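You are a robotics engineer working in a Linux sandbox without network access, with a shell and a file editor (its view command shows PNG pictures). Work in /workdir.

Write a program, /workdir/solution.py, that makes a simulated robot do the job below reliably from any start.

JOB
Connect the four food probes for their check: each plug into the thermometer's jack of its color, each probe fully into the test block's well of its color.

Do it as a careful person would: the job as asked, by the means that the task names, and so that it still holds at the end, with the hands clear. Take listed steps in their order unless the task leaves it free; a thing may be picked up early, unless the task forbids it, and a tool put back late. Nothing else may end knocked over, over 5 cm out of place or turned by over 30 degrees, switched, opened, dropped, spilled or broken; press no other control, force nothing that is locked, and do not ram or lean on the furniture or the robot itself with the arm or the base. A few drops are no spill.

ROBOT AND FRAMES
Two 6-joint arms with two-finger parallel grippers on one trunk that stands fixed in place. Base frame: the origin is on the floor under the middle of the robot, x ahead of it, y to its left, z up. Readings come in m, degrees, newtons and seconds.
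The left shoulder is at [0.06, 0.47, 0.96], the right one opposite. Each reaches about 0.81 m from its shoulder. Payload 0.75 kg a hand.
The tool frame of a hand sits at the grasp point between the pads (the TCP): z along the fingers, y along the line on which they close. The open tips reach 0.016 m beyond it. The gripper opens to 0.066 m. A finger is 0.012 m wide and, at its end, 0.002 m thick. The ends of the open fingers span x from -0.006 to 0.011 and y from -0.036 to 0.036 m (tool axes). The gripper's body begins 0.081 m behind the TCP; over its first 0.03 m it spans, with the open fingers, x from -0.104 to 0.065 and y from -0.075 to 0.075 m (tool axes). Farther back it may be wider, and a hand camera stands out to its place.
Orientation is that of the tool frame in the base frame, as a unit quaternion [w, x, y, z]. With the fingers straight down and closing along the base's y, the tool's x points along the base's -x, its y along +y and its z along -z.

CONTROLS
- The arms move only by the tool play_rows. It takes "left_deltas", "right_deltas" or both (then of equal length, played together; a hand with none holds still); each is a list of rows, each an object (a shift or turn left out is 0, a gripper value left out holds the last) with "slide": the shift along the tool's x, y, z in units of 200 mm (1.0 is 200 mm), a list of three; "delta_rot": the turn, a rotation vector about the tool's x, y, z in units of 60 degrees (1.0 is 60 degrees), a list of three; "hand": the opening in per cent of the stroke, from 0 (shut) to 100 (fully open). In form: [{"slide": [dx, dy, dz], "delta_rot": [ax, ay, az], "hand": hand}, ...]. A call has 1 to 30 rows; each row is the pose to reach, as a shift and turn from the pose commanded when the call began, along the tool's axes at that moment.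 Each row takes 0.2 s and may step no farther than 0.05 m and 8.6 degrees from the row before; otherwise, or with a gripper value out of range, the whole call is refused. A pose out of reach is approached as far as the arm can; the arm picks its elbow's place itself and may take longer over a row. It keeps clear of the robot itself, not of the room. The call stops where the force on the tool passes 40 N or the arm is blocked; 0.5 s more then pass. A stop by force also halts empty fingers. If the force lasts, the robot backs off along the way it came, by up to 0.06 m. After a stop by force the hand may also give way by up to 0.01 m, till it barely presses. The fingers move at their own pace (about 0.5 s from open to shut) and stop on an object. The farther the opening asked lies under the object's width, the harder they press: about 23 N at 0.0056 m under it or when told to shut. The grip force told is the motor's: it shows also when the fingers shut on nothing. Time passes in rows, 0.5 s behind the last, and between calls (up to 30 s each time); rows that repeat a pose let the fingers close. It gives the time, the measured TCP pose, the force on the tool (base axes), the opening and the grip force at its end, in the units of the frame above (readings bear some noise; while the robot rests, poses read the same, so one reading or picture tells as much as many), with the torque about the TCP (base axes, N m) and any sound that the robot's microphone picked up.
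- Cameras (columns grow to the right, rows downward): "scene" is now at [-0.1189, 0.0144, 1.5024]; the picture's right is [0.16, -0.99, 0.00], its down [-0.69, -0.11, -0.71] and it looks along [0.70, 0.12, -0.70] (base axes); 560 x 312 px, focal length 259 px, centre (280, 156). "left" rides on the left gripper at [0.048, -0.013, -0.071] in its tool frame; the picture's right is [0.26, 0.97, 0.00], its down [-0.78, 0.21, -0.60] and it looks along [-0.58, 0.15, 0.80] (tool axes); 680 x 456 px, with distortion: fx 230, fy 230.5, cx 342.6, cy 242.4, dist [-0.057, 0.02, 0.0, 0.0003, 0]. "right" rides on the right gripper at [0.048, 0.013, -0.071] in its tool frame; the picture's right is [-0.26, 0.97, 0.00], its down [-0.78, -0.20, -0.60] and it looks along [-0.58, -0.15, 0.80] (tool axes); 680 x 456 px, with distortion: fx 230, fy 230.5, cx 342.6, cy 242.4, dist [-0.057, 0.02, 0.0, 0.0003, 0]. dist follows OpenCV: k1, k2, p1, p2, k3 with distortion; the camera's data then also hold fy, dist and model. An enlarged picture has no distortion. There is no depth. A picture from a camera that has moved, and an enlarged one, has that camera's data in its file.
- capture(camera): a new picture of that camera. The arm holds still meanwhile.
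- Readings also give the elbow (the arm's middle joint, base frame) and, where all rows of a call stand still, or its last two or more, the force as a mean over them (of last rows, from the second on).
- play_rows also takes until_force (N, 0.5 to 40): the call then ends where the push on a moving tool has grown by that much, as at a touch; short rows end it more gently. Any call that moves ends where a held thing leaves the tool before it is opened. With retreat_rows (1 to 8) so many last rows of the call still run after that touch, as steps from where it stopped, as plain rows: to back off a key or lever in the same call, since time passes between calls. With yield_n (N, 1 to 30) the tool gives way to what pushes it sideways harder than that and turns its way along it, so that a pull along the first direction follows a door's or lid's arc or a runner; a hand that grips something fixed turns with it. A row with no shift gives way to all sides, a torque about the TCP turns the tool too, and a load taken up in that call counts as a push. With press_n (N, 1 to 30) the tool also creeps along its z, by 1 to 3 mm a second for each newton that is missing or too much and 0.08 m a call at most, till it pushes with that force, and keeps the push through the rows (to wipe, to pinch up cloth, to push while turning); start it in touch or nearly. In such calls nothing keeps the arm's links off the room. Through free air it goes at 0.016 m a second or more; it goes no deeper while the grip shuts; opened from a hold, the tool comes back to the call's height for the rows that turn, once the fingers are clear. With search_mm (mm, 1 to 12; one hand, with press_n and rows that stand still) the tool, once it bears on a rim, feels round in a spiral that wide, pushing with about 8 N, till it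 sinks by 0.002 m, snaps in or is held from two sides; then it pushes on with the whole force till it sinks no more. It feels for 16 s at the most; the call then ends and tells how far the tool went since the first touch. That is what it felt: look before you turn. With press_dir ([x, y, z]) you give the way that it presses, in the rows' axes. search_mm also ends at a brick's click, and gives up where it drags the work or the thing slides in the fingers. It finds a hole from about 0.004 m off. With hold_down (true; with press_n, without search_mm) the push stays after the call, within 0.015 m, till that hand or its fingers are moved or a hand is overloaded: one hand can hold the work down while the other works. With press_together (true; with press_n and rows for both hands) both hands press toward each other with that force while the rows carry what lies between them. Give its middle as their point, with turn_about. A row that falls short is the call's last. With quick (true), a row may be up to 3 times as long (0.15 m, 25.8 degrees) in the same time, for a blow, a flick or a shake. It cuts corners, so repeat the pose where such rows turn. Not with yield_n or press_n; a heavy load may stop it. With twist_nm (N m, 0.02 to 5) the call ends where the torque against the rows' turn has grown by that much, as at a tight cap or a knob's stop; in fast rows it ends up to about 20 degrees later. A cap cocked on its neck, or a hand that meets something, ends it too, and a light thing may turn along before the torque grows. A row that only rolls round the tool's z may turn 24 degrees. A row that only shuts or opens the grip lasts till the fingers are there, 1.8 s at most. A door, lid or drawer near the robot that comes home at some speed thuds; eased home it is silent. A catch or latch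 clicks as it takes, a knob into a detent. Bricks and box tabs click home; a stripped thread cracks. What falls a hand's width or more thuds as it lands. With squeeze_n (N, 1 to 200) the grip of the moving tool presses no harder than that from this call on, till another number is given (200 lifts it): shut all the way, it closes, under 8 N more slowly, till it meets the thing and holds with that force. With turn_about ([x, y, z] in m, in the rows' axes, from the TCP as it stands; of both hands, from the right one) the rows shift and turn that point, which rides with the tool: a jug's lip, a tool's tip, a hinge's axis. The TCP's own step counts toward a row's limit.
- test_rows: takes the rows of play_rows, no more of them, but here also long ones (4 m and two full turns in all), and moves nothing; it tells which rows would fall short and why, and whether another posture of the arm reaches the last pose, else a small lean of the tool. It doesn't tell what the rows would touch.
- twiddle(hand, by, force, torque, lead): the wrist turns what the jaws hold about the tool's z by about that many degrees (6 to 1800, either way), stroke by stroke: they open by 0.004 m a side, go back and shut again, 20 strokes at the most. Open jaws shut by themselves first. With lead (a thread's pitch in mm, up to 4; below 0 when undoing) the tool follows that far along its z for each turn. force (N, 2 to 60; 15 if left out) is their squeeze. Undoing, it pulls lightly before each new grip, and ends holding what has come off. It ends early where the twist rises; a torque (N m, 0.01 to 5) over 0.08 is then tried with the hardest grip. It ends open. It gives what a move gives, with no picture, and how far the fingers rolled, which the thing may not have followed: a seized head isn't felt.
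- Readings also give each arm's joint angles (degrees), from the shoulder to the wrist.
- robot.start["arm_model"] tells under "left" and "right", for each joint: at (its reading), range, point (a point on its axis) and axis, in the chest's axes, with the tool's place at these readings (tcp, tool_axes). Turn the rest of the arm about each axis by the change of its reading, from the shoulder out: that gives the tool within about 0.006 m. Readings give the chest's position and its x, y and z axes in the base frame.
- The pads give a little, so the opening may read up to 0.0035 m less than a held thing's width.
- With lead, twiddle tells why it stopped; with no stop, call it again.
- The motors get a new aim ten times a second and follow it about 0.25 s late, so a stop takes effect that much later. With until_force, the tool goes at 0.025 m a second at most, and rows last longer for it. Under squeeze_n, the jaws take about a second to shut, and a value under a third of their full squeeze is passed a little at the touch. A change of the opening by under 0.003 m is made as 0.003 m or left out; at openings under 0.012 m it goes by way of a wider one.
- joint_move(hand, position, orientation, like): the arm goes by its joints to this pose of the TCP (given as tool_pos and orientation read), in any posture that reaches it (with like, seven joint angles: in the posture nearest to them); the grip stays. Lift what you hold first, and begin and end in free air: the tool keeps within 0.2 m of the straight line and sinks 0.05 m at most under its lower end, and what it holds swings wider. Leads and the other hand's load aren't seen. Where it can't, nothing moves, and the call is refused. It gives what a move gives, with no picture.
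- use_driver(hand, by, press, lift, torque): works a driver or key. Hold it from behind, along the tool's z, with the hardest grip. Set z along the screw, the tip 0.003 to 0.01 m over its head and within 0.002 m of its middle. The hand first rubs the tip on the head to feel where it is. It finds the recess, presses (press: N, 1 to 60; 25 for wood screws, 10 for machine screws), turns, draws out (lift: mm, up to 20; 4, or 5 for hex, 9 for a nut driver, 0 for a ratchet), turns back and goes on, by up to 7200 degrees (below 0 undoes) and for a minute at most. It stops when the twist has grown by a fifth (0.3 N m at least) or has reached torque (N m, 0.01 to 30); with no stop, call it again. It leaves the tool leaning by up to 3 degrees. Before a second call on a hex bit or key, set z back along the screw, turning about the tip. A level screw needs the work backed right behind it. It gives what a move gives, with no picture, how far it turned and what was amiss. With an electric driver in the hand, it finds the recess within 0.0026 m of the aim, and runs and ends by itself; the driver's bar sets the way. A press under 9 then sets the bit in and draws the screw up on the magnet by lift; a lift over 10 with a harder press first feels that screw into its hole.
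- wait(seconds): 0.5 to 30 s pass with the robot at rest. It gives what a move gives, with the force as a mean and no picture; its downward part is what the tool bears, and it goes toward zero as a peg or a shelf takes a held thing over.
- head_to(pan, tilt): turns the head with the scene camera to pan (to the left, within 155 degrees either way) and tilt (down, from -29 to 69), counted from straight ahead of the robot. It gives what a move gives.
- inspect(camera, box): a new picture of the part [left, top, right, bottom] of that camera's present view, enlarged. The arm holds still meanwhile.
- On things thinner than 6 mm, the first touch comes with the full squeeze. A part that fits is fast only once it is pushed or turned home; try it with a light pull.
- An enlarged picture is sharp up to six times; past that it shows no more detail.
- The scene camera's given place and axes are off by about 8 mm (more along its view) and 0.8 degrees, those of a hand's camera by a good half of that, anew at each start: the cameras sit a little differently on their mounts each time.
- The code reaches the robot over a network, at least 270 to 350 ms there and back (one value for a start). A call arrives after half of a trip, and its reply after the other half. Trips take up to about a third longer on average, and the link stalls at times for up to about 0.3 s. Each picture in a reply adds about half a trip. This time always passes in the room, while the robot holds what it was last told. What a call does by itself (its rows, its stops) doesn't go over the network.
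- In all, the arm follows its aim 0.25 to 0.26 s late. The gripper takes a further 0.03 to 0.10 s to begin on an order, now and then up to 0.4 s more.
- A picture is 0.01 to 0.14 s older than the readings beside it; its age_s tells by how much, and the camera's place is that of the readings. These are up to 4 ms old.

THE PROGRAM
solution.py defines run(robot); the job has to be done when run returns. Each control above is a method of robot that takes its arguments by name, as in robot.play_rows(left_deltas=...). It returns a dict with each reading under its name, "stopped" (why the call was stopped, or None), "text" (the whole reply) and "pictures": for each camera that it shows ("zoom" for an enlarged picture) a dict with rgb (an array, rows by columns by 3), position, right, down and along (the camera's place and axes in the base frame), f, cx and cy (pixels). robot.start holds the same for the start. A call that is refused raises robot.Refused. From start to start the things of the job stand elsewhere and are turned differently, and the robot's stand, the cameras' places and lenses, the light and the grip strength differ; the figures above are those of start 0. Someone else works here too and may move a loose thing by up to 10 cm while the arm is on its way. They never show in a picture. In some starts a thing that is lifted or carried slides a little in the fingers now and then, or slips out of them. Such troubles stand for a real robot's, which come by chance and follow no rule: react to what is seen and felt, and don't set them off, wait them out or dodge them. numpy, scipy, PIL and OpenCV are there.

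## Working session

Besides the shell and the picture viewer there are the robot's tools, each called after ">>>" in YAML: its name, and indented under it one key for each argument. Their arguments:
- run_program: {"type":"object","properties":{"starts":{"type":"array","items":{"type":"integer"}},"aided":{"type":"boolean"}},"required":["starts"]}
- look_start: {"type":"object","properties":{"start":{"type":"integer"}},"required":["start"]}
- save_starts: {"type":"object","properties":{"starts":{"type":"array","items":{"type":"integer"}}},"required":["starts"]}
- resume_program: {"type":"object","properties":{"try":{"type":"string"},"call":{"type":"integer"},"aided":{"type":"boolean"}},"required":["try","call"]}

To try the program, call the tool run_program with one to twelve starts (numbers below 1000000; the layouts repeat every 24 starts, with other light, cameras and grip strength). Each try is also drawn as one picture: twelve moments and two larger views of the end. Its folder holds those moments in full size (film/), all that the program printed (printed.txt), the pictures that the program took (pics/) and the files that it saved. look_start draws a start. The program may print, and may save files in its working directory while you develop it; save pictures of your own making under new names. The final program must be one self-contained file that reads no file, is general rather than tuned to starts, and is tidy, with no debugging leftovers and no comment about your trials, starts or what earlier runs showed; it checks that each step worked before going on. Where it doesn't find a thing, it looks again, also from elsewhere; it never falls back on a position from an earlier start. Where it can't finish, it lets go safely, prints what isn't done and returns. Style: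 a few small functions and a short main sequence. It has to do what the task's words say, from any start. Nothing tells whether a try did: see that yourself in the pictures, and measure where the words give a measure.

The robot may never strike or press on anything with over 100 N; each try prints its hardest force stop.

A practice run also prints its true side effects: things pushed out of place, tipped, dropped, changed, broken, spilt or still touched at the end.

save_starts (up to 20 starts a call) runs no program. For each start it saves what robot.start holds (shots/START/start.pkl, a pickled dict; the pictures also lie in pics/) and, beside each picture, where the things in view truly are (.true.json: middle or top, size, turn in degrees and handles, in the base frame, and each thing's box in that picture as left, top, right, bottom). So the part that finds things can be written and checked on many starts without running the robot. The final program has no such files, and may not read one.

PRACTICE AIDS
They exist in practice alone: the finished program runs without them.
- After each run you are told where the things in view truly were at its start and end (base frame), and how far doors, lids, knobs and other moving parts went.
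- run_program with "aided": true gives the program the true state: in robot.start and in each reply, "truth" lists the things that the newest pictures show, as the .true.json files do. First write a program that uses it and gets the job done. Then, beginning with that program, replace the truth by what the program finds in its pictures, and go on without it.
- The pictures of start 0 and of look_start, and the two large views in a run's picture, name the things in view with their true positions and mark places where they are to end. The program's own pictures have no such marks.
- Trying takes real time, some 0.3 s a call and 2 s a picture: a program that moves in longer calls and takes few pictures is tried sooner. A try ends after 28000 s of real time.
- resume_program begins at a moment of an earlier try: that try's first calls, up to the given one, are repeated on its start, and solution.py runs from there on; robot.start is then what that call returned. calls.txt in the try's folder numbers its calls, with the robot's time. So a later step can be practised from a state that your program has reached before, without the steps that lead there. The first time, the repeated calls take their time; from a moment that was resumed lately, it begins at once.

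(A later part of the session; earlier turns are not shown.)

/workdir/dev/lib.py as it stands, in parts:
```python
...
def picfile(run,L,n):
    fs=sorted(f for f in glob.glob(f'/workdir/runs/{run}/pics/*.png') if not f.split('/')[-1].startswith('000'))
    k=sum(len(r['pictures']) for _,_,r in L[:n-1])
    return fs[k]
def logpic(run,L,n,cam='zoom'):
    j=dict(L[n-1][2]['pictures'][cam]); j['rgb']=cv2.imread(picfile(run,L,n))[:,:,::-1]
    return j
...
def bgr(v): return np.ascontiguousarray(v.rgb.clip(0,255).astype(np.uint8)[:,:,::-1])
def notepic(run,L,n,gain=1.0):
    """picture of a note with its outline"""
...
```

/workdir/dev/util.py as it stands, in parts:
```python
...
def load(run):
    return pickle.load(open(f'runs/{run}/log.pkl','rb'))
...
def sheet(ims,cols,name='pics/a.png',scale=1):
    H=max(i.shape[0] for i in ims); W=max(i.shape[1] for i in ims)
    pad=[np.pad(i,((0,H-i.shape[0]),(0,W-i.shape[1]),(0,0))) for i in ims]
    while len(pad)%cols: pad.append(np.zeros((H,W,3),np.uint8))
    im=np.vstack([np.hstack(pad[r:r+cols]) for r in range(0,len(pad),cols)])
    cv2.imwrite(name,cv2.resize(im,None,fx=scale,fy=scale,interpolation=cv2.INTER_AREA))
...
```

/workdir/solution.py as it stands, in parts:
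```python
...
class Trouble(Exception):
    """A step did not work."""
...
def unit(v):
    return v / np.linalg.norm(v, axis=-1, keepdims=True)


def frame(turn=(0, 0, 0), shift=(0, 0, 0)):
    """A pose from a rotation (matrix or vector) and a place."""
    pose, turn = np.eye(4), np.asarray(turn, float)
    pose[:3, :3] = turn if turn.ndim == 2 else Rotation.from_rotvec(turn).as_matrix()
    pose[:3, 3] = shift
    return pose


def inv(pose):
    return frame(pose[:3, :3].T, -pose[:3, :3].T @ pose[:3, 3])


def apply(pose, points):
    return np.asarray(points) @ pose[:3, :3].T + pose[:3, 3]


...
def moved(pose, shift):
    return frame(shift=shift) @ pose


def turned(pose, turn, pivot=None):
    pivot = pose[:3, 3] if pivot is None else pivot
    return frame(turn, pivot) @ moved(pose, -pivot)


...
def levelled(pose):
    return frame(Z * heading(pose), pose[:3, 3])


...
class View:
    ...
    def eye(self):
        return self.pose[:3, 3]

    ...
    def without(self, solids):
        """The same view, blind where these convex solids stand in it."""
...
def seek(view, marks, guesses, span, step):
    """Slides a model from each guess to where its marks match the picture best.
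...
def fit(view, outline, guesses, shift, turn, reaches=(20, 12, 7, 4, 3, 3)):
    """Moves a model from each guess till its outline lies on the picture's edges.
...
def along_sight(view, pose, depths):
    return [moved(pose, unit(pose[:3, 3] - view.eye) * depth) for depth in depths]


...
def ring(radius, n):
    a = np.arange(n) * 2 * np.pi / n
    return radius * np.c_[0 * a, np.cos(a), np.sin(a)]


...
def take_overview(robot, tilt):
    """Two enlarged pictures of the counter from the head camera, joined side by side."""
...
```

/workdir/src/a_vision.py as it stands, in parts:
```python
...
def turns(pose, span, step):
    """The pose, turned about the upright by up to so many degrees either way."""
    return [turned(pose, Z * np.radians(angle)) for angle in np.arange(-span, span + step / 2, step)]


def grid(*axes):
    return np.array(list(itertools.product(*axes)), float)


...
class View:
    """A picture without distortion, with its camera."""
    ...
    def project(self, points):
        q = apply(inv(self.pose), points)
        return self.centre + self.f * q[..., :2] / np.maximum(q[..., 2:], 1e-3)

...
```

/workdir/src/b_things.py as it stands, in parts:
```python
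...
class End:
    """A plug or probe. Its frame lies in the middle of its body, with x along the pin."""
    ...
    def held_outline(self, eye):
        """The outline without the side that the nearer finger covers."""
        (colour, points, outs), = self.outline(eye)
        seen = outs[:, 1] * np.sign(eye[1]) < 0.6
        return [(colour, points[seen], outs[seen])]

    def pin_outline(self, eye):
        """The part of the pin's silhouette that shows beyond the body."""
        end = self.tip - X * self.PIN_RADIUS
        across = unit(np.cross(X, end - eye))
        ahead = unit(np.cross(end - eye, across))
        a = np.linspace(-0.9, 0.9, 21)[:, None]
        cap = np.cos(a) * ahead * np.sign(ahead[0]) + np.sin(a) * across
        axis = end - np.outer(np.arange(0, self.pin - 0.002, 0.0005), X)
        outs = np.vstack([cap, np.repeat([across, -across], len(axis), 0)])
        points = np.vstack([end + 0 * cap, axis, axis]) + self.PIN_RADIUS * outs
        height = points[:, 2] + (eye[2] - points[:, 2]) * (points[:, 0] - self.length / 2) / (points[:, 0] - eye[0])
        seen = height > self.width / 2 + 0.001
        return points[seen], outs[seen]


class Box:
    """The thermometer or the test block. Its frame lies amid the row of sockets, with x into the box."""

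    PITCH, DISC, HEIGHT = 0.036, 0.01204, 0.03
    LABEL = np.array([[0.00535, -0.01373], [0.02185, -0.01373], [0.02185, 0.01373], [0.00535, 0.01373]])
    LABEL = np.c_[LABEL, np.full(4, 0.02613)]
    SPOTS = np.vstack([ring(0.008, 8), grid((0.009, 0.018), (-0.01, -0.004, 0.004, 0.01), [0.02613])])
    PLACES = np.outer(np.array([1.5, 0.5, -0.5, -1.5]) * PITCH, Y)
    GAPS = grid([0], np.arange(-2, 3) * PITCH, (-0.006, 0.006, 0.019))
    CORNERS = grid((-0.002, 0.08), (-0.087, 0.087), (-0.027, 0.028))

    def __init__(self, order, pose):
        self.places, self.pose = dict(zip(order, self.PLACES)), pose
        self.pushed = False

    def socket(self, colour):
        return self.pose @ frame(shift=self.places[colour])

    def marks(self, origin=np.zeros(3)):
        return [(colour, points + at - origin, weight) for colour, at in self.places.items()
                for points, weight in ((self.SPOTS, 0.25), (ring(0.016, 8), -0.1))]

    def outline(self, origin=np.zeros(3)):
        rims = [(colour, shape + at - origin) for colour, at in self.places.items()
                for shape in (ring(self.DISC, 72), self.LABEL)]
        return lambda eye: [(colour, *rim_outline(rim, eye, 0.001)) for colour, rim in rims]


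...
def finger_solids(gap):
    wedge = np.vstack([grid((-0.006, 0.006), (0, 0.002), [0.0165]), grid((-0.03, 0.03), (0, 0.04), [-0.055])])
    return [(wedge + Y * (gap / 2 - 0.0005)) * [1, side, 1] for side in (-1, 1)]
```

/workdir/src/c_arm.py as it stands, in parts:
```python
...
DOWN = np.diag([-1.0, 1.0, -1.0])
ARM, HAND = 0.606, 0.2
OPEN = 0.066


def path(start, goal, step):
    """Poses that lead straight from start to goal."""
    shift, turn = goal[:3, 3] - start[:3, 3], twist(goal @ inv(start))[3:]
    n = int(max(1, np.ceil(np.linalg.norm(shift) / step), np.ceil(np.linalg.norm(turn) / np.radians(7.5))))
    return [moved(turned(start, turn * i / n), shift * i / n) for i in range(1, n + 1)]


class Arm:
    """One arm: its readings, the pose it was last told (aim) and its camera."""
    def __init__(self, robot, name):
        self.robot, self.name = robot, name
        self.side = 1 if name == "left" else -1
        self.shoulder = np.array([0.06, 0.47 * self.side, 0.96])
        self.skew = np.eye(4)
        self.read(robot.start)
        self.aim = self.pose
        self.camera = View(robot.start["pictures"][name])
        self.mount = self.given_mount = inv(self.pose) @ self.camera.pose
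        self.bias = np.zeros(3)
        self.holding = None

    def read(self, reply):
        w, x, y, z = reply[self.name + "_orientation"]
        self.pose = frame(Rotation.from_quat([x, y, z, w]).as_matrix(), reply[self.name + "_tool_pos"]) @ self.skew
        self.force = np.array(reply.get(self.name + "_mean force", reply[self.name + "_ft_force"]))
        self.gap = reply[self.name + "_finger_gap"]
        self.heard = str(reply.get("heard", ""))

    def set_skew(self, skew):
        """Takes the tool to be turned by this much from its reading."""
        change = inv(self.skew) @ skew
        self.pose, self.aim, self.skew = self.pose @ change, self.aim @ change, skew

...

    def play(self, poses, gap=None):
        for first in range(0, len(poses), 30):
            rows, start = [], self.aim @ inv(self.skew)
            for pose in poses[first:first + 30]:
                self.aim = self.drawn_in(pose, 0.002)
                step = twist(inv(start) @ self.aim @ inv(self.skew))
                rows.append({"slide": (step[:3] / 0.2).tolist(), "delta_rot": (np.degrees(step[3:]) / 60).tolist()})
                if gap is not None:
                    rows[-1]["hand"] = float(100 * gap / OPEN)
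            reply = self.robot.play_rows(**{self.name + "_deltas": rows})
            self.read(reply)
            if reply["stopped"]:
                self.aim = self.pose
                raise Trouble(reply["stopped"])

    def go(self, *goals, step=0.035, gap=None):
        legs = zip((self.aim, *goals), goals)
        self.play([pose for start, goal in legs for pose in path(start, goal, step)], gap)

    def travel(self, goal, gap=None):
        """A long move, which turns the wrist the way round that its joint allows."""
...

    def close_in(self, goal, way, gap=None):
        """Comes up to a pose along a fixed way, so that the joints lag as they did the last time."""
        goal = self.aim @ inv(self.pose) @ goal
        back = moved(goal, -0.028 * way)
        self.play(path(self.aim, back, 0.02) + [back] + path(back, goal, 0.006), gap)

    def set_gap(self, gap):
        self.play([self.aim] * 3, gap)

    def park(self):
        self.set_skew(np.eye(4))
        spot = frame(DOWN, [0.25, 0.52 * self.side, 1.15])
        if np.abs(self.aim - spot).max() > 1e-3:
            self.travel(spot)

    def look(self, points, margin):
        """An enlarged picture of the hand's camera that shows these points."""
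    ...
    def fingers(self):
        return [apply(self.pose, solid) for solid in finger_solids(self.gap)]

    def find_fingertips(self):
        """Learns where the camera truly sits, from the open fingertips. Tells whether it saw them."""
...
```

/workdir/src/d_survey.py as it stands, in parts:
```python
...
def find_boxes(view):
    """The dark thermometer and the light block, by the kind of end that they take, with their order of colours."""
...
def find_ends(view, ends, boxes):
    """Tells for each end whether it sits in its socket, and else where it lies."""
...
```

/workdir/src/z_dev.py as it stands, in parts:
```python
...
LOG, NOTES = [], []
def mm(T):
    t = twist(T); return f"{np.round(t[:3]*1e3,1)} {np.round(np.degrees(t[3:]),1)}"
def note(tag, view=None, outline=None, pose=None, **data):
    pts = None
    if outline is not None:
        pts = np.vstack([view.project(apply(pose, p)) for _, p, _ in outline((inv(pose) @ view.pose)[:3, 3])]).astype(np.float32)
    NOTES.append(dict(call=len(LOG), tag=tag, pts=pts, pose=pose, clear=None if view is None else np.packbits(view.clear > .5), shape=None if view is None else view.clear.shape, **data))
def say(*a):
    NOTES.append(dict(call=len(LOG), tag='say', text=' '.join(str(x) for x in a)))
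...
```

```bash
cd /workdir && python3 - <<'EOF'
s=open('/workdir/src/c_arm.py').read()
s=s.replace('''OPEN = 0.066
''','''OPEN = 0.066
JOINTS, STIFFNESS = [0, 1, 3, 4, 5, 6], (80, 260, 260, 80, 160, 11)
''')
s=s.replace('''        self.bias = np.zeros(3)
        self.holding = None
''','''        model = robot.start["arm_model"][name]
        self.zero, self.axes = np.radians(model["at"])[JOINTS], unit(np.array(model["axis"])[JOINTS])
        self.pivots = np.array(model["point"])[JOINTS] + robot.start["chest position"]
        self.hold = None
''')
s=s.replace('''        self.gap = reply[self.name + "_finger_gap"]
''','''        self.angles = np.radians(reply[self.name + "_joint angles"])[JOINTS]
        self.gap = reply[self.name + "_finger_gap"]
''')
s=s.replace('''    def play(self, poses''','''    def leaning(self, aim, force):
        """The aim at which the soft joints push with this force where they would else come to rest."""
        motion, give = np.eye(4), np.eye(4)
        for axis, pivot, angle, stiffness in zip(self.axes, self.pivots, self.angles - self.zero, STIFFNESS):
            way, at = motion[:3, :3] @ axis, apply(motion, pivot)
            give = give @ turned(np.eye(4), way * (np.cross(way, self.pose[:3, 3] - at) @ force) / stiffness, at)
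            motion = motion @ turned(np.eye(4), axis * angle, pivot)
        return give @ aim

    def play(self, poses''')
s=s.replace('''    def close_in(self''','''    def settle(self, goal, within, gap=None):
        """Goes to a pose and makes up for the joints' lag."""
        for _ in range(4):
            self.go(self.aim @ inv(self.pose) @ goal, step=0.008, gap=gap)
            say("settle", mm(inv(goal) @ self.pose), self.force)  # DEV
            if np.all(np.abs((inv(goal) @ self.pose)[:3, 3]) < within):
                return

    def close_in(self''')
s=s.replace('''    def set_gap(self''','''    def set_gap(self''')
s+='''

class Push:
    """A straight push in steps, which starts from where the arm rests."""

    def __init__(self, arm, way):
        self.arm, self.way = arm, way
        self.aim, self.start, self.idle = arm.aim, arm.pose[:3, 3], arm.force
        self.gone, self.load, self.snapped = 0, 0, False

    def on(self, distance, force, step):
        """Pushes on till it has gone that far, bears that force or hears a snap."""
        for _ in range(30):
            if self.gone >= distance or self.load >= force or self.snapped:
                return
            ahead = min(self.gone + step, distance + 0.002)
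            self.arm.go(self.arm.leaning(moved(self.aim, self.way * ahead), self.way * self.load), step=0.006)
            self.gone = (self.arm.pose[:3, 3] - self.start) @ self.way
            self.load = max((self.idle - self.arm.force) @ self.way, 0)
            self.snapped = "snap" in self.arm.heard
            say("push", np.round((self.arm.pose[:3, 3] - self.start) * 1e3, 1), self.arm.force - self.idle, self.arm.heard, round(self.arm.spare(self.arm.aim), 3))  # DEV

    def ease(self):
        """Stays where it has got to, without pushing."""
        self.arm.go(moved(self.aim, self.arm.pose[:3, 3] - self.start - 0.002 * self.way), step=0.01)
        say("ease", np.round((self.arm.pose[:3, 3] - self.start) * 1e3, 1), self.arm.force - self.idle)  # DEV
'''
open('/workdir/src/c_arm.py','w').write(s)
EOF
cat > src/e_job.py <<'EOF'


# Choosing a hand and its tilt


def grasp(end, pitch):
    """The tool's pose in the frame of an end, leaning back by pitch, with the fingertips just over the counter."""
    pitch = np.radians(pitch)
    beyond = (end.width / 2 - 0.0015 - 0.005 * abs(np.sin(pitch))) / np.cos(pitch)
    return frame(-Y * pitch, -0.005 * X) @ frame(DOWN, Z * (0.016 - beyond))


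def best_roll(arm, end, socket, hold):
    """The turn about the pin with which this hand best reaches the socket, and what it costs."""
    def cost(roll):
        spare = arm.spare(socket @ frame(X * np.radians(roll)) @ end.home @ inv(hold))
        return abs(roll) + 5000 * max(0.024 - spare, 0)
    roll = min(range(-50, 51, 5), key=cost)
    return roll, cost(roll)


def plan(arms, end, socket):
    """The hand and the grasp that suit both the place of an end and its socket."""
    def cost(option):
        arm, pitch = option
        tool = grasp(end, pitch)
        return (best_roll(arm, end, socket, inv(tool))[1] + abs(pitch - 12)
                + 5000 * max(0.016 - arm.spare(end.pose @ tool), 0))
    arm, pitch = min(itertools.product(arms, range(0, 37, 3)), key=cost)
    say("plan", end.name, arm.name, pitch, round(cost((arm, pitch))), best_roll(arm, end, socket, inv(grasp(end, pitch))))  # DEV
    return arm, grasp(end, pitch)


# Measuring with a hand's camera


def sight_end(arm, end, span):
    """Finds a loose end under the hand."""
    around = apply(end.pose, end.body + np.sign(end.body) * [span, span, 0])
    view = arm.look(around, 10).without(arm.fingers())
    pose, _ = seek(view, end.marks, turns(end.pose, 20, 10), span, span / 15)
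    pose, share = fit(view, end.outline, along_sight(view, pose, (-0.012, 0, 0.012)), 0.015, 0.1)
    note("end", view, end.outline, pose, share=share)  # DEV
    if share < 0.5:
        raise Trouble(f"the {end.name} is not where it was")
    end.pose = levelled(pose)


def sight_box(arm, box, covers=()):
    """Finds a box before the hand, and takes from it how the hand is truly turned."""
    view = arm.look(apply(box.pose, Box.CORNERS * [0.3, 1.2, 1.5]), 15).without([*arm.fingers(), *covers])
    pose, _ = seek(view, box.marks(), [moved(box.pose, Z * z) for z in (-0.01, 0, 0.01)], 0.045, 0.003)
    pose, share = fit(view, box.outline(), along_sight(view, pose, (-0.015, 0, 0.015)), 0.02, 0.1)
    note("box", view, box.outline(), pose, share=share)  # DEV
    if share < 0.45:
        raise Trouble("the box is not where it was")
    seen = inv(arm.pose) @ pose
    true = box.pose[:3, :3] @ seen[:3, :3].T
    arm.set_skew(arm.skew @ frame(arm.pose[:3, :3].T @ true))
    say("box", mm(inv(box.pose) @ arm.pose @ seen), "skew", mm(arm.skew))  # DEV
    box.pose = arm.pose @ seen


def sight_hold(arm, end):
    """Measures how the fingers hold an end."""
    view = arm.look(apply(arm.pose @ arm.hold, end.body), 25)
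    pose, _ = seek(view, end.marks[:1], [arm.pose @ arm.hold], 0.006, 0.001)
    guesses = along_sight(view, pose, np.arange(-0.008, 0.009, 0.004))
    pose, share = fit(view, end.held_outline, guesses, 0.01, [0.01, 0.08, 0.01])
    note("held", view, end.held_outline, pose, share=share, gap=arm.gap * 1e3)  # DEV
    say("hold", mm(inv(arm.hold) @ inv(arm.pose) @ pose))  # DEV
    if share < 0.3:
        raise Trouble(f"the {end.name} does not sit well in the fingers")
    arm.hold = inv(arm.pose) @ pose


def sight_pin(arm, end, socket, box):
    """Measures the socket and the held end in one picture. Gives the socket, and the pin's tip in its frame."""
    held = arm.pose @ arm.hold
    view = arm.look(np.vstack([apply(held, end.body), apply(socket, ring(0.016, 8)), apply(socket, Box.LABEL)]), 10)
    past = view.without([*arm.fingers(), apply(held, end.body), apply(held, end.needle)])
    outline = box.outline(box.places[end.colour])
    socket, share = fit(past, outline, along_sight(view, socket, (-0.006, 0, 0.006)), 0.008, 0.02)
    note("socket", past, outline, socket, share=share)  # DEV
    outline = end.outline_before(inv(held) @ socket)
    guesses = along_sight(view, held, (-0.002, 0, 0.002))
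    held, held_share = fit(view, outline, guesses, 0.003, [0.01, 0.03, 0.01], (16, 10, 6, 4, 3, 3))
    note("pin", view, outline, held, share=held_share)  # DEV
    say("pin", mm(inv(socket) @ held @ frame(shift=end.tip)), "slip", mm(inv(arm.hold) @ inv(arm.pose) @ held), round(share, 2), round(held_share, 2))  # DEV
    if min(share, held_share) < 0.3:
        raise Trouble(f"the {end.name} or its socket is lost from sight")
    arm.hold = inv(arm.pose) @ held
    return socket, apply(inv(socket) @ held, end.tip)


# The steps


def calibrate(arm, box):
    """Shows the open fingertips to the hand's camera against the counter."""
    for back, aside in ((0.10, 0.06), (0.08, 0), (0.12, 0.1)):
        spot = apply(box.pose, [-back, aside * arm.side, 0.06])
        arm.travel(frame(DOWN, spot), gap=OPEN)
        if arm.find_fingertips():
            return
    raise Trouble(f"the {arm.name} fingertips do not show")


def back_up(arm, box):
    """Slides a light box back with the shut fingers till the ledge behind it holds it."""
    tool = frame(-Y * np.radians(38)) @ frame(DOWN) @ frame(shift=[0.005, 0, -0.016])
    before = lambda way, up: frame(shift=box.pose[:3, 3] - X * way + Z * up) @ tool
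    arm.travel(before(0.07, 0.045), gap=0)
    sight_box(arm, box)
    arm.settle(before(0.04, 0), 0.003)
    arm.close_in(before(0.008, 0), X)
    push = Push(arm, X)
    push.on(0.055, 22, 0.005)
    push.ease()
    arm.go(moved(arm.aim, -0.03 * X), moved(arm.aim, 0.08 * Z - 0.05 * X))


def pick(arm, end, tool):
    """Takes an end by its body and lifts it."""
    gap = end.width + 0.012
    arm.travel(moved(end.pose @ tool, 0.11 * Z), gap=0.04)
    arm.go(moved(end.pose @ tool, 0.07 * Z))
    sight_end(arm, end, 0.035)
    arm.go(arm.aim @ inv(arm.pose) @ moved(end.pose @ tool, 0.02 * Z), step=0.015, gap=gap)
    sight_end(arm, end, 0.012)
    arm.settle(end.pose @ tool, (0.004, 0.003, 0.0012))
    for _ in range(3):
        arm.set_gap(0)
        say("gap", arm.gap)  # DEV
        if arm.gap < end.width + 0.001:
            break
        arm.set_gap(gap)
        arm.settle(moved(arm.pose, 0.0025 * Z), (0.004, 0.003, 0.001))
    if not end.width - 0.0035 < arm.gap < end.width + 0.001:
        raise Trouble(f"the fingers did not get the {end.name} alone")
    arm.hold = inv(arm.pose) @ end.pose
    arm.hold = moved(arm.hold, -Y * arm.hold[1, 3])
    arm.go(moved(arm.aim, 0.055 * Z), step=0.015)
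    sight_hold(arm, end)


def sight_line(arm, end):
    """The way in which the camera looks at the pin's tip, in the end's frame, scaled to 1 along the pin."""
    way = end.tip - (inv(arm.hold) @ arm.mount)[:3, 3]
    return way / way[0]


def line_up(arm, end, box, socket, roll, bias):
    """Brings the pin's tip just before the hole, on the camera's line of sight. Gives the socket and the way left."""
    for standoff in (0.016, 0.008, 0.006, 0.006, 0.006, 0.006, 0.006):
        rolled = socket @ frame(X * np.radians(roll), bias)
        way = sight_line(arm, end)
        arm.close_in(rolled @ frame(shift=-end.tip - standoff * way) @ inv(arm.hold), unit(rolled[:3, :3] @ way))
        socket, tip = sight_pin(arm, end, socket, box)
        way = (inv(socket) @ arm.pose @ arm.hold)[:3, :3] @ sight_line(arm, end)
        way = way / way[0]
        miss = tip - way * tip[0] - bias
        say("miss", np.round(miss * 1e3, 1))  # DEV
        if standoff < 0.01 and np.linalg.norm(miss) < 0.0005:
            break
    return socket, socket[:3, :3] @ way * (0.001 - tip[0])


def insert(arm, end, box):
    """Carries a held end to its socket and pushes it home."""
    roll, _ = best_roll(arm, end, box.socket(end.colour), arm.hold)
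    before = box.socket(end.colour) @ frame(X * np.radians(roll), [-0.04, 0, 0.03]) @ frame(shift=-end.tip)
    arm.travel(before @ inv(arm.hold))
    held = arm.pose @ arm.hold
    sight_box(arm, box, [apply(held, end.body), apply(held, end.needle)])
    socket = box.socket(end.colour)
    roll, _ = best_roll(arm, end, socket, arm.hold)
    say("roll", roll)  # DEV
    for bias in np.vstack([np.zeros((2, 3)), ring(0.001, 4)]):
        socket, way = line_up(arm, end, box, socket, roll, bias)
        arm.go(moved(arm.aim, way), step=0.003)
        push = Push(arm, socket[:3, 0])
        push.on(0.008, 9, 0.003)
        socket, tip = sight_pin(arm, end, socket, box)
        if tip[0] > 0.0045 and np.linalg.norm(tip[1:]) < 0.003:
            push.on(end.pin - 0.006, 12, 0.008)
            push.on(end.pin + 0.015, 30, 0.004)
            sight_pin(arm, end, socket, box)
        push.ease()
        if push.snapped:
            return
        arm.go(moved(arm.aim, -socket[:3, 0] * (push.gone + 0.012)), step=0.006)
    raise Trouble(f"the {end.name} did not go in")


def let_go(arm, end):
    arm.set_gap(end.width + 0.010)
    arm.hold = None
    up = arm.aim @ frame(shift=-0.035 * Z)
    arm.go(up, moved(up, 0.07 * Z - 0.03 * X), step=0.02)
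EOF
python3 - <<'EOF'
s=open('/workdir/src/b_things.py').read()
old=s[s.index("    def pin_outline"):s.index("class Box")]
new='''    def pin_outline(self, eye):
        """The sides of the pin, as far as they show beyond the body."""
        across = unit(np.cross(X, self.tip - eye))
        axis = self.tip - np.outer(np.arange(0.002, self.pin, 0.0005), X)
        outs = np.repeat([across, -across], len(axis), 0)
        points = np.vstack([axis, axis]) + self.PIN_RADIUS * outs
        height = points[:, 2] + (eye[2] - points[:, 2]) * (points[:, 0] - self.length / 2) / (points[:, 0] - eye[0])
        seen = height > self.width / 2 + 0.001
        return points[seen], outs[seen]

    def outline_before(self, socket):
        """The held outline, and the pin where it shows against the coloured disc of a socket at this pose."""
        def outline(eye):
            points, outs = self.pin_outline(eye)
            near, far = apply(inv(socket), points), apply(inv(socket), eye)
            radius = np.linalg.norm(near + (far - near) * near[:, :1] / (near[:, :1] - far[0]), axis=1)
            seen = (radius > 0.004) & (radius < 0.011) & (near[:, 0] < 0)
            return self.held_outline(eye) + [(self.colour, points[seen], -outs[seen])]
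        return outline


'''
open('/workdir/src/b_things.py','w').write(s.replace(old,new))
EOF
cat > dev/e8.py <<'EOF'


def truths(robot):
    T={}
    for r in [robot.start]+[l[2] for l in LOG]: T.update({t['name']:t for t in r.get('truth',[])})
    return T
def run(robot):
    arms=[Arm(robot,n) for n in ('left','right')]
    ends=[End('plug',c) for c in ('blue','green','yellow','red')]+[End('probe',c) for c in ('green','red','blue','yellow')]
    for a in arms: a.park()
    boxes=find_boxes(take_overview(robot,0))
    for a,k in zip(arms,('plug','probe')):
        calibrate(a,boxes[k]); back_up(a,boxes[k]); a.park()
    for end in ends:
        view=take_overview(robot,0); boxes=find_boxes(view); find_ends(view,ends,boxes)
        if end.pose is None: print(end.name,'not found'); continue
        box=boxes[end.kind]
        arm,tool=plan(arms,end,box.socket(end.colour))
        try:
            pick(arm,end,tool); insert(arm,end,box); end.seated=True
        except Trouble as t:
            print(end.name,t); say('TROUBLE',t)
        let_go(arm,end); arm.park()
    take_overview(robot,0)
    print([e.name for e in ends if not e.seated])
EOF
cat > build.sh <<'EOF'
#!/bin/bash
cd /workdir; cat src/[a-y]_*.py $1 src/z_dev.py > solution.py; python3 -c "import ast;ast.parse(open('solution.py').read())"
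EOF
chmod +x build.sh; ./build.sh dev/e8.py
cat > lg.py <<'EOF'
import sys,pickle,glob
run=glob.glob('/workdir/runs/*'+sys.argv[1])[-1] if not sys.argv[1][0]=='/' else sys.argv[1]
run=sorted(glob.glob('/workdir/runs/*'+sys.argv[1]))[-1]
L,N,S=pickle.load(open(run+'/log.pkl','rb'))
a,b=(int(sys.argv[2]),int(sys.argv[3])) if len(sys.argv)>3 else (0,10**9)
pat=sys.argv[4].split(',') if len(sys.argv)>4 else None
for n in N:
    if a<=n['call']<=b:
        t=n['text'] if n['tag']=='say' else ('  <%s> '%n['tag']+' '.join(f'{k}={v:.2f}' for k,v in n.items() if k in('share','score','gap')) if n['tag'] in ('end','held','fingers','box') and 'score' not in n else None)
        if t and (pat is None or any(p in t for p in pat)): print(n['call'],' '.join(t.split()))
EOF
```

```text
(no output)
```

>>> run_program:
  starts: [24]
  aided: true

```text
start 24: the program ran to its end; ended at 489 s after 323 calls; force stops 0; side effects: none; picture: runs/013_start24/film.png
truly, at the start (base frame, m): yellow lead middle [0.309, 0.043, 0.913]; yellow plug middle [0.301, 0.293, 0.916], turned -69.0 degrees; yellow probe middle [0.32, -0.233, 0.917], turned -148.0 degrees; blue lead middle [0.347, 0.079, 0.913]; blue plug middle [0.337, 0.329, 0.916], turned -79.0 degrees; blue probe middle [0.359, -0.197, 0.917], turned -151.0 degrees; red lead middle [0.405, 0.003, 0.913]; red plug middle [0.398, 0.252, 0.916], turned -42.0 degrees; red probe middle [0.397, -0.271, 0.917], turned -102.0 degrees; green lead middle [0.393, 0.153, 0.914]; green plug middle [0.371, 0.402, 0.916], turned -119.0 degrees; green probe middle [0.419, -0.121, 0.917], turned -85.0 degrees; bench thermometer middle [0.5, 0.2, 0.938], turned -91.0 degrees; test block middle [0.511, -0.074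, 0.938], turned -87.0 degrees
truly, at the end (base frame, m): yellow lead middle [0.329, 0.045, 0.917]; yellow plug middle [0.441, 0.254, 0.918], turned -127.0 degrees; yellow probe middle [0.394, -0.169, 0.917], turned -108.0 degrees; blue lead middle [0.339, 0.053, 0.92]; blue plug middle [0.456, 0.193, 0.916], turned -140.0 degrees; blue probe middle [0.478, -0.091, 0.94], turned 111.0 degrees; red lead middle [0.365, 0.053, 0.918]; red plug middle [0.408, 0.267, 0.916], turned -39.0 degrees; red probe middle [0.478, -0.055, 0.94], turned 120.0 degrees; green lead middle [0.349, 0.143, 0.919]; green plug middle [0.443, 0.214, 0.917], turned 149.0 degrees; green probe middle [0.478, -0.019, 0.94], turned -93.0 degrees
blue plug the blue plug or its socket is lost from sight
green plug the green plug or its socket is lost from sight
yellow plug the yellow plug or its socket is lost from sight
red plug the box is not where it was
yellow probe the box is not where it was
['blue plug', 'green plug', 'yellow plug', 'red plug', 'yellow probe']
```

```bash
cd /workdir && python3 lg.py 013_start24 0 110
```

```text
8 <fingers> share=0.96
10 <box> share=0.96
10 box [ 6. -2.2 4.7] [ 0. 0. -0.] skew [0. 0. 0.] [-0.6 2.4 -5.7]
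11 settle [-1.6 -1.2 -3.2] [ 0.2 -0.4 0.1] [ 0.8 -0.3 1.2]
12 settle [-0.1 -0.2 0. ] [ 0. -0.3 0.3] [-0.4 0.2 1.5]
14 push [ 5. -0.2 0.3] [ 0.6 -1. 1.6] 0.203
15 push [ 9.6 0. -0.1] [ 0. -1.7 2.1] 0.2
16 push [ 9.8 -3.2 -1.9] [-4.9 -1.1 1.3] 0.197
17 push [14. -1.6 -0.4] [-5.4 -0.8 1.5] 0.196
18 push [18.6 -0.4 0.4] [-5.2 -1.3 0.5] 0.193
19 push [23. -1.7 0.1] [-6.1 -0.9 0.5] 0.19
20 push [28.6 0. 0.5] [-6.6 -0.5 1.7] 0.187
21 push [33.3 -1.1 0.8] [-6.9 -0.9 1.5] 0.183
22 push [34. -4.3 -2. ] [-12.2 -0.3 1.2] 0.18
23 push [34.2 -5.4 -2.3] [-15.9 -1.3 1.3] 0.179
24 push [34.4 -6.5 -2.1] [-19.2 -0.6 1.4] 0.178
25 push [34.5 -6.7 -2. ] [-23.9 0.7 0.2] 0.177
26 ease [ 33.4 -11.3 0.2] [-0.7 -2.8 2.4]
30 <fingers> share=0.69
32 <box> share=0.89
32 box [-4.9 14.6 2.2] [ 0. 0. -0.] skew [0. 0. 0.] [ 1.3 0. -3.8]
33 settle [ 3. -2.5 -1.4] [ 0.3 0.1 -0.4] [-2.4 -4.3 0.3]
34 settle [-0.7 1.6 0.9] [-0.1 -0.1 0.2] [-0.7 -1.3 0.3]
36 push [ 5.9 -1.4 -0.4] [0.3 1.2 0.5] 0.103
37 push [9.1 0.4 0. ] [-1.6 2.2 0.7] 0.1
38 push [ 9. 3.4 -1.4] [-3.9 0.6 0.7] 0.098
39 push [ 9.2 4.1 -1.1] [-5.5 0.3 0.6] 0.098
40 push [ 9.9 4.2 -0.7] [-4.2 3.8 1.9] 0.098
41 push [10.4 4.9 -1.1] [-6.4 1.5 0.1] 0.097
42 push [10.5 4.7 -1.3] [-5.6 3.6 0.9] 0.097
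43 push [13.5 1.8 -1.3] [-6.3 2.6 0. ] 0.097
44 push [15.3 2.7 0.8] [-6. 0.8 1. ] 0.095
45 push [15.8 3. 0.2] [-7.8 0.7 0.7] 0.094
46 push [20.4 -0.5 0. ] [-5.5 2.2 1.2] 0.094
47 push [21.3 3.9 -0.9] [-8.1 0.6 0.3] 0.091
48 push [23. 4.2 -0.5] [-10.8 1.3 0.5] 0.091
49 push [23.1 5.2 -0.2] [-11.9 1.4 0.2] 0.089
50 push [23. 5.3 -0.7] [-12.5 1.6 -0.1] 0.089
51 push [23. 5.1 -0.7] [-12.8 0.2 0.3] 0.089
52 push [23.1 5.2 -0.8] [-15. 1.3 -0.3] 0.089
53 push [23.1 5.4 -0.5] [-15.7 1.7 0.6] 0.089
54 push [23.2 5.7 -0.4] [-15.2 5.4 2.5] 0.089
55 push [23.3 6.1 -0.7] [-13.5 6.3 2.3] 0.089
56 push [23.3 5.3 -0.5] [-14.6 1. 0.1] 0.089
57 push [23.3 5.5 -0.4] [-15.3 1.6 1. ] 0.089
58 push [23.2 7.3 -0.2] [-13.6 8.8 2.4] 0.089
59 push [23.1 7.2 -0.5] [-12.7 4. 1.5] 0.089
60 push [23.1 7.1 -0.5] [-10.3 5.5 1.3] 0.089
61 push [23.1 7.7 -0.4] [-7.9 7.3 1.7] 0.089
62 push [23. 8. -0.5] [-4.5 9. 2.6] 0.09
63 push [22.9 7.7 -0.8] [-3.7 4.2 -0.1] 0.09
64 push [22.9 7.6 -0.9] [-3.4 3.8 0.7] 0.09
65 push [22.9 7.6 -0.9] [-2. 6.5 0.8] 0.09
66 ease [22.7 6.9 -1.2] [1.6 3.1 0.1]
72 plan blue plug left 12 0 (0, 0)
75 <end> share=0.91
77 <end> share=0.93
78 settle [-1.8 1. -0.6] [ 0.2 -0. -0.3] [1.6 0.1 1.2]
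79 gap 0.0118
81 <held> share=0.76 gap=11.80
81 hold [-0.6 0.3 0.7] [-0.3 -1.8 0.1]
83 <box> share=0.55
83 box [11.5 -0.9 -1.5] [-0. -0. -0.] skew [0. 0. 0.] [ 1.5 3.2 -2.6]
83 roll 0
85 pin [-18.2 -5.5 11.8] [-0.1 0.1 0.2] slip [ 0.1 -0. -0.2] [-0.1 -0.4 0.2] 0.25 0.58
85 TROUBLE the blue plug or its socket is lost from sight
92 plan green plug left 12 0 (0, 0)
95 <end> share=0.88
97 <end> share=0.93
98 settle [-0.9 1. -0.2] [ 0.1 -0. -0. ] [-0.3 -0.3 1.3]
99 gap 0.0118
101 <held> share=0.71 gap=11.80
101 hold [-0.3 0.2 0.4] [-0.2 -2.3 -0.1]
103 <box> share=0.53
103 box [14.8 2. -3.2] [0. 0. 0.] skew [0. 0. 0.] [ 0.4 3.4 -3.6]
103 roll 0
105 pin [-13.8 -3.5 9.5] [-0. -0.2 0.1] slip [ 0.1 0. -0.1] [-0.1 -0.4 0.3] 0.26 0.49
105 TROUBLE the green plug or its socket is lost from sight
```

```bash
cd /workdir && cat > vw.py <<'EOF'
exec(open('dev/lib.py').read())
run=sorted(glob.glob('/workdir/runs/*'+sys.argv[1]))[-1].split('/')[-1]; L,N,S=load(run)
spec=sys.argv[2]; cols=int(sys.argv[3]) if len(sys.argv)>3 else 3; scale=float(sys.argv[4]) if len(sys.argv)>4 else 0.6
calls=[]
for part in spec.split(','):
    a,*b=part.split('-'); calls+=range(int(a),int(b[0] if b else a)+1)
ims=[]
for c in calls:
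    if c>len(L) or not L[c-1][2]['pictures']: continue
    if L[c-1][1].get('camera')=='scene':
        if len(sys.argv)>5 and L[c-1][0]=='inspect': ims.append(cv2.imread(picfile(run,L,c)))
        continue
    ns=[n for n in N if n['call']==c and n['tag']!='say']
    n=dict(ns[-1]) if ns else dict(call=c,tag='',pts=None)
    if len(ns)>1: n['pts']=np.vstack([m['pts'] for m in ns if m['pts'] is not None]); n['first']=ns[0].get('share',0)
    ims.append(notepic(run,L,n,0.8))
import os
if os.path.exists('pics/a.png'): os.remove('pics/a.png')
sheet(ims,cols,scale=scale)
EOF
python3 vw.py 013_start24 0-90 3 0.55
```

```text
(no output)
```

View /workdir/pics/a.png

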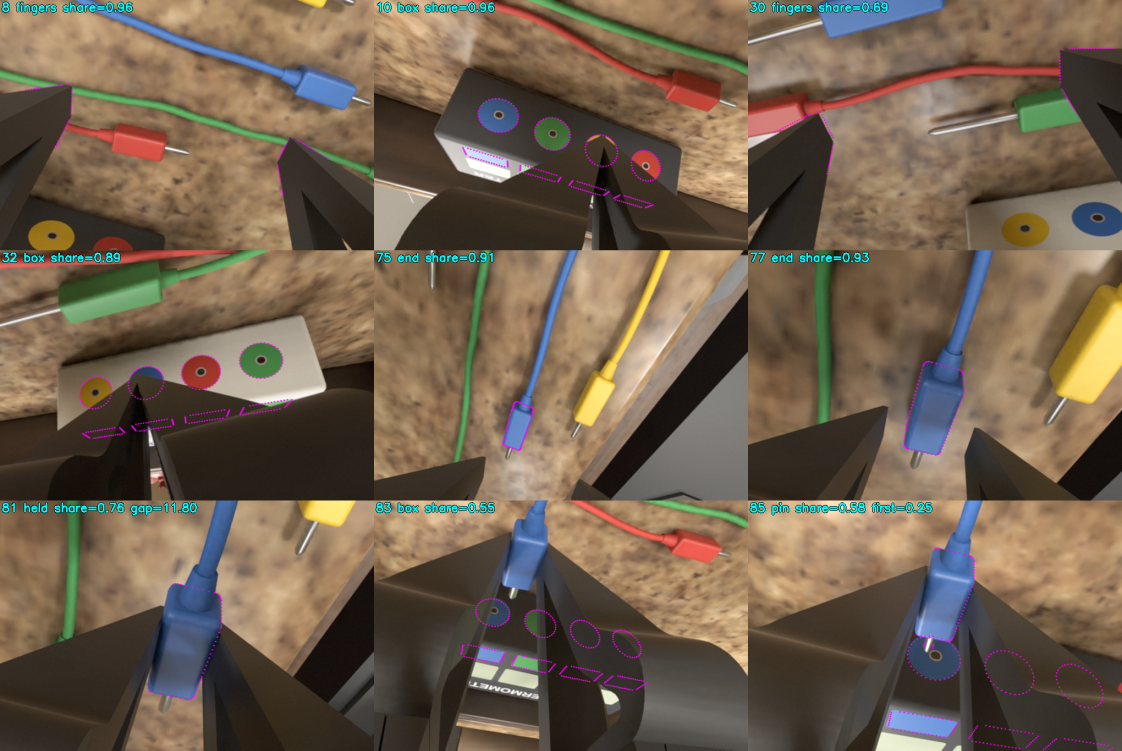

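```bash
cd /workdir && python3 lg.py 013_start24 150 330 | cut -c1-150 | head -135
```

```text
151 plan green probe right 12 5 (5, 5)
154 <end> share=0.87
156 <end> share=0.94
157 settle [-0.4 -1.2 -2. ] [ 0.1 -0.4 -0. ] [3.9 6.3 8.9]
158 settle [-0.2 -0.6 -2. ] [ 0. -0.1 -0.2] [ 2.8 3.1 11.8]
159 settle [-0.1 -0.6 -2. ] [-0.2 0.1 -0.2] [ 1.6 1.1 11.3]
160 settle [ 0.1 -0.4 -1.6] [-0.2 -0. -0.2] [ 1.3 2.6 13.5]
161 gap 0.013
163 <held> share=0.82 gap=12.70
163 hold [-1.8 -0.4 0.1] [ 0.1 1. -0.1]
165 <box> share=0.98
165 box [-0.4 16.8 3.2] [0. 0. 0.] skew [0. 0. 0.] [ 1.5 0.4 -4.6]
165 roll 10
167 pin [-20.7 -0.8 19.7] [10.9 -0. 0.5] slip [-0.2 0.1 0.2] [0.1 0.2 0.1] 0.95 0.84
167 miss [0. 0.5 8.6]
169 pin [-8.2 1. 5.3] [10.3 -0. 0.4] slip [-0.1 -0. 0.1] [ 0. 0.1 -0.1] 0.92 0.79
169 miss [0. 1.5 0.9]
171 pin [-5.8 -0.2 2.6] [10.1 0.2 -0.2] slip [-0.1 0.1 0.1] [0.1 0.2 0.1] 1.0 0.73
171 miss [ 0. 0.1 -0.5]
173 push [1.2 0.7 0.2] [-1.1 -0.2 1.2] 0.057
174 push [1.4 1. 0.5] [-4.6 -2.1 2. ] 0.056
175 push [1.5 1. 0.6] [-5.7 -0.9 2.9] 0.056
176 push [1.5 1.1 0.5] [-7.5 -1.6 1.8] 0.056
177 push [1.6 1.1 0.5] [-7.1 0.5 2.8] 0.056
178 push [1.6 1.2 0.5] [-7.8 -0.6 3.7] 0.056
179 push [1.6 1.2 0.5] [-9.1 0.1 3.6] 0.055
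180 pin [ 0.9 2.1 -1.4] [10.2 0.9 -1. ] slip [-0. -0. 0.] [-0.1 0. -0.3] 0.97 0.67
181 ease [ 1.5 2. -2.6] [6. 7.3 4.8]
184 pin [-20.9 -2.8 24.1] [10.4 -1.4 0.5] slip [-0.8 0.3 1.3] [ 0. -0.5 0.3] 0.97 0.78
184 miss [ 0. -1.6 13.6]
186 pin [-8.4 1.2 5.5] [10.3 -1.1 -0.3] slip [ 0.5 -0.2 -0.8] [-0.1 -1.1 -0.1] 0.92 0.7
186 miss [0. 1.6 1.1]
188 pin [-4.6 -0.8 3.9] [10.1 -0.2 0.1] slip [ 0. 0. -0.] [ 0.1 -0.2 0.1] 1.0 0.71
188 miss [ 0. -0.6 1.3]
190 pin [-6.1 0.3 2.4] [10.1 -0.1 0.4] slip [ 0.1 0. -0.1] [ 0.2 -0.1 0.1] 0.97 0.75
190 miss [ 0. 0.7 -1. ]
192 pin [-5.8 -0.8 3.2] [10.1 0.1 -0.1] slip [-0. 0. 0.1] [0.1 0.1 0.1] 1.0 0.72
192 miss [ 0. -0.5 0. ]
194 pin [-6.4 -0.3 4.4] [ 9.9 -0.3 0.3] slip [ 0.1 -0.1 -0.2] [-0. -0.3 0. ] 0.98 0.74
194 miss [0. 0.1 0.9]
196 pin [-6.4 -0.1 2.2] [10.2 0.4 -0.1] slip [-0.1 0.1 0.1] [ 0.1 0.2 -0. ] 0.99 0.69
196 miss [ 0. 0.2 -1.4]
198 push [0.6 0.2 0.6] [-1.6 -3.1 0.6] 0.052
199 push [0.7 0.3 0.7] [-3.6 -1.5 1.6] 0.051
200 push [0.8 0.3 0.8] [-5.9 -2.7 1.3] 0.051
201 push [ 9.8 -3.6 1.1] [0.6 3. 0.3] 0.051
202 pin [10.7 0. -0.8] [10.2 1. 0.9] slip [-0.2 0.1 0.1] [-0.2 0.9 0.6] 0.93 0.65
203 push [17.4 -0.9 1.1] [-1.8 -2.4 0.1] 0.043
204 push [18. 0.1 0.8] [-12.6 -9.6 3.6] 0.038
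205 push [26.4 -1.5 0.9] [-4.6 5.8 1.9] 0.04
206 push [26.7 -0.5 0.4] [-6. -2.5 5.3] 0.035
207 push [26.9 -0.5 0.3] [-13.3 -10.1 3. ] 0.035
208 push [27.2 -0.7 0.2] [-13.8 -3.8 5. ] 0.034
209 push [27.2 -0.7 0.1] [-18.8 -8.3 3.9] 0.034
210 push [36.6 -2.1 -0.2] [-12.7 1.8 -1.3] 0.034
211 push [38.7 -1.4 0. ] [-16.1 -6.7 1.3] 0.028
212 push [44.7 -1.8 0.1] [-14.2 -0.3 -0.5] snap 0.027
213 pin [44.4 0.8 -2.5] [9.6 0.9 0. ] slip [-0.3 -0.1 -0.9] [-0.2 -0.7 -0.5] 0.84 0.51
214 ease [44.8 -0.8 0. ] [7.2 8.7 9.6]
221 plan red probe right 12 0 (0, 0)
224 <end> share=0.87
226 <end> share=0.94
227 settle [ 0.2 -2.1 -1.1] [ 0.2 -0.1 0. ] [-0.3 -0.1 1.9]
228 gap 0.013
230 <held> share=0.79 gap=13.00
230 hold [-0.3 -0.5 0.3] [ 0.2 0.6 -0. ]
232 <box> share=0.98
232 box [-2. 16.3 2.5] [-0. -0. 0.] skew [0. 0. 0.] [ 1.9 0.2 -4.2]
232 roll 0
234 pin [-17.9 3.5 7.6] [0. 0.3 0.5] slip [-0.1 0.1 0.1] [ 0.2 0.2 -0.1] 0.97 0.86
234 miss [ 0. 2.7 -2. ]
236 pin [-9. 1.6 4.4] [0.3 0.4 0.2] slip [-0.2 0.1 0.3] [ 0.1 0.4 -0. ] 0.98 0.85
236 miss [ 0. 1.1 -0.4]
238 pin [-6.2 -0.2 3.2] [-0.1 -0.3 0.3] slip [ 0.1 -0. -0.2] [ 0. -0.2 0.1] 1.0 0.83
238 miss [ 0. -0.5 -0. ]
240 pin [-6.2 0. 3.8] [ 0.4 0.4 -0.1] slip [-0.2 0.1 0.3] [0.1 0.4 0. ] 0.99 0.84
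240 miss [ 0. -0.3 0.5]
242 pin [-6.2 0.5 2.3] [-0.1 0.3 0.1] slip [-0.1 0. 0.2] [-0. 0.3 -0.1] 0.99 0.83
242 miss [ 0. 0.2 -0.9]
244 pin [-5.1 0.8 0.2] [-0.2 1.5 0.6] slip [ 0.4 -0.1 -1.3] [-0.1 1.3 0.4] 0.99 0.75
244 miss [ 0. 0.5 -2.6]
246 pin [-6.5 0.3 1.9] [ 0.1 0.5 -0.2] slip [-0.2 0. 0.2] [-0.1 0.6 -0.1] 0.99 0.78
246 miss [ 0. -0.1 -1.4]
248 push [ 1.1 1. -0.1] [-3.3 -3.1 -0.4] 0.06
249 push [2.1 1.7 0.5] [-7. -4.4 0. ] 0.059
250 push [12.6 -1.5 0.9] [-2. 2.1 -2.4] 0.058
251 pin [12.9 0.2 -0.5] [0.3 1. 0.8] slip [-0.4 0.2 0.5] [-0. 0.8 0.4] 0.98 0.76
252 push [18.2 0.9 0.6] [-7. -5.3 0.8] 0.049
253 push [19. 1.5 -0.2] [-17.5 -10.1 2.7] 0.046
254 push [28. -1.1 -0.2] [-13.3 2.5 1.4] 0.047
255 push [28.5 -0.6 -0.6] [-22.7 -9.6 1.6] 0.042
256 push [38. -1.9 -1.2] [-17. 0.1 -3. ] 0.041
257 push [41.4 -0.8 -1. ] [-22.6 -9. -0.6] 0.036
258 push [47.7 -1.4 -0.9] [-23.7 -3.5 -2.3] snap 0.034
259 pin [46.3 -0.3 -3.3] [-0.1 0.6 -0.5] slip [-0.3 -0.4 -1.6] [-0. -1.2 -0.6] 0.72 0.46
260 ease [47.4 -0.6 -0.8] [-1.4 -0.4 0.3]
267 plan blue probe right 12 0 (0, 0)
270 <end> share=0.90
272 <end> share=0.93
273 settle [ 0.8 -2.6 -0.5] [0. 0. 0.1] [1.3 0.2 1.3]
274 gap 0.013
276 <held> share=0.85 gap=13.00
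276 hold [ 0.2 -0.4 0.2] [0.2 1.3 0.3]
278 <box> share=0.56
278 box [-2.9 16.7 2.2] [-0. -0. 0.] skew [0. 0. 0.] [ 1.3 0.4 -4.5]
278 roll 0
280 pin [-19.1 2.9 7.6] [-0.5 0.1 0.5] slip [-0. 0.1 0. ] [ 0.2 0. -0.2] 0.97 0.88
280 miss [ 0. 1.9 -2.4]
282 pin [-8.6 0.3 3.8] [ 0.3 0.4 -0.3] slip [-0.1 0. 0.2] [ 0. 0.3 -0. ] 0.99 0.84
282 miss [ 0. -0.2 -0.7]
284 pin [-6.3 0.6 2.7] [-0.1 0.2 -0.1] slip [-0.1 0. 0.1] [ 0.1 0.2 -0. ] 0.97 0.86
284 miss [ 0. 0.2 -0.6]
286 pin [-5.8 0.1 2.6] [ 0.1 0.1 -0. ] slip [-0.1 -0. 0. ] [ 0. 0. -0.1] 0.98 0.81
286 miss [ 0. -0.3 -0.3]
288 push [1.8 0.7 0.4] [-3.6 -2.8 0.5] 0.084
289 push [ 9.2 -0.7 0.1] [-0.6 0.7 -0.9] 0.083
290 pin [ 9.6 -0.1 -0.5] [0.3 0.2 0.2] slip [-0.1 0.1 0.2] [-0.1 0.3 0.1] 0.98 0.79
291 push [17.8 0.2 0. ] [-3.5 -3. -0.1] 0.076
292 push [19.5 1.3 0. ] [-14.6 -10. 2.5] 0.07
293 push [27.1 -0.6 -0.3] [-13.8 -1.6 -0.9] 0.071
294 push [28. 0. -0.5] [-22.1 -8.9 1.5] 0.066
295 push [41.2 -2.1 -0.5] [-13.5 1. -3.7] 0.065
296 push [47. -1.1 -0.3] [-17.1 -6.4 0.8] snap 0.057
297 pin [46.8 -0.5 -3. ] [-0. 0.3 -0.3] slip [ 0.2 -0.4 -1.9] [-0.2 -0.2 0. ] 0.72 0.52
298 ease [46.9 -0.3 -0.8] [-0.2 1.2 6.2]
305 plan yellow probe right 12 0 (0, 0)
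308 <end> share=0.92
310 <end> share=0.90
311 settle [ 1.2 -1.7 -0.5] [ 0.3 -0.2 -0.2] [0.3 0. 2.3]
312 gap 0.013
314 <held> share=0.88 gap=12.70
314 hold [ 0.2 -0.3 -0.3] [-0.3 0.6 0.1]
316 <box> share=0.03
316 TROUBLE the box is not where it was
```

```bash
cd /workdir && cat > t7.py <<'EOF'
exec(open('dev/lib.py').read())
run='013_start24'; L,N,S=load(run)
def fs(gap):
    wedge=np.vstack([grid((-0.0055,0.0055),(0,0.002),[0.0163]),grid((-0.024,0.025),(0,0.03),[-0.045])])
    return [(wedge+Y*(gap/2))*[1,side,1] for side in (-1,1)]
ims=[]
w,x,y,z=S['left_orientation']; P0=frame(Rotation.from_quat([x,y,z,w]).as_matrix(),S['left_tool_pos'])
pp=dict(S['pictures']['left']); pp['rgb']=np.zeros((456,680,3)); mount=inv(P0)@View(pp).pose
mount=inv([n for n in N if n['tag']=='fingers'][0]['pose'])@mount
for c,gap in ((8,.066),(10,0),(77,.025),(83,.0118)):
    v=View(logpic(run,L,c)); v.pose=mount
    im=(255*(bgr(v)/255)**.55).astype(np.uint8)
    for F,col in ((finger_solids(gap),(0,0,255)),(fs(gap),(0,255,0))):
        for s in F: cv2.polylines(im,[cv2.convexHull(v.project(s).round().astype(np.int32))],True,col,1)
    ims.append(im)
sheet(ims,2)
EOF
rm pics/a.png; python3 t7.py
```

```text
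(no output)
```

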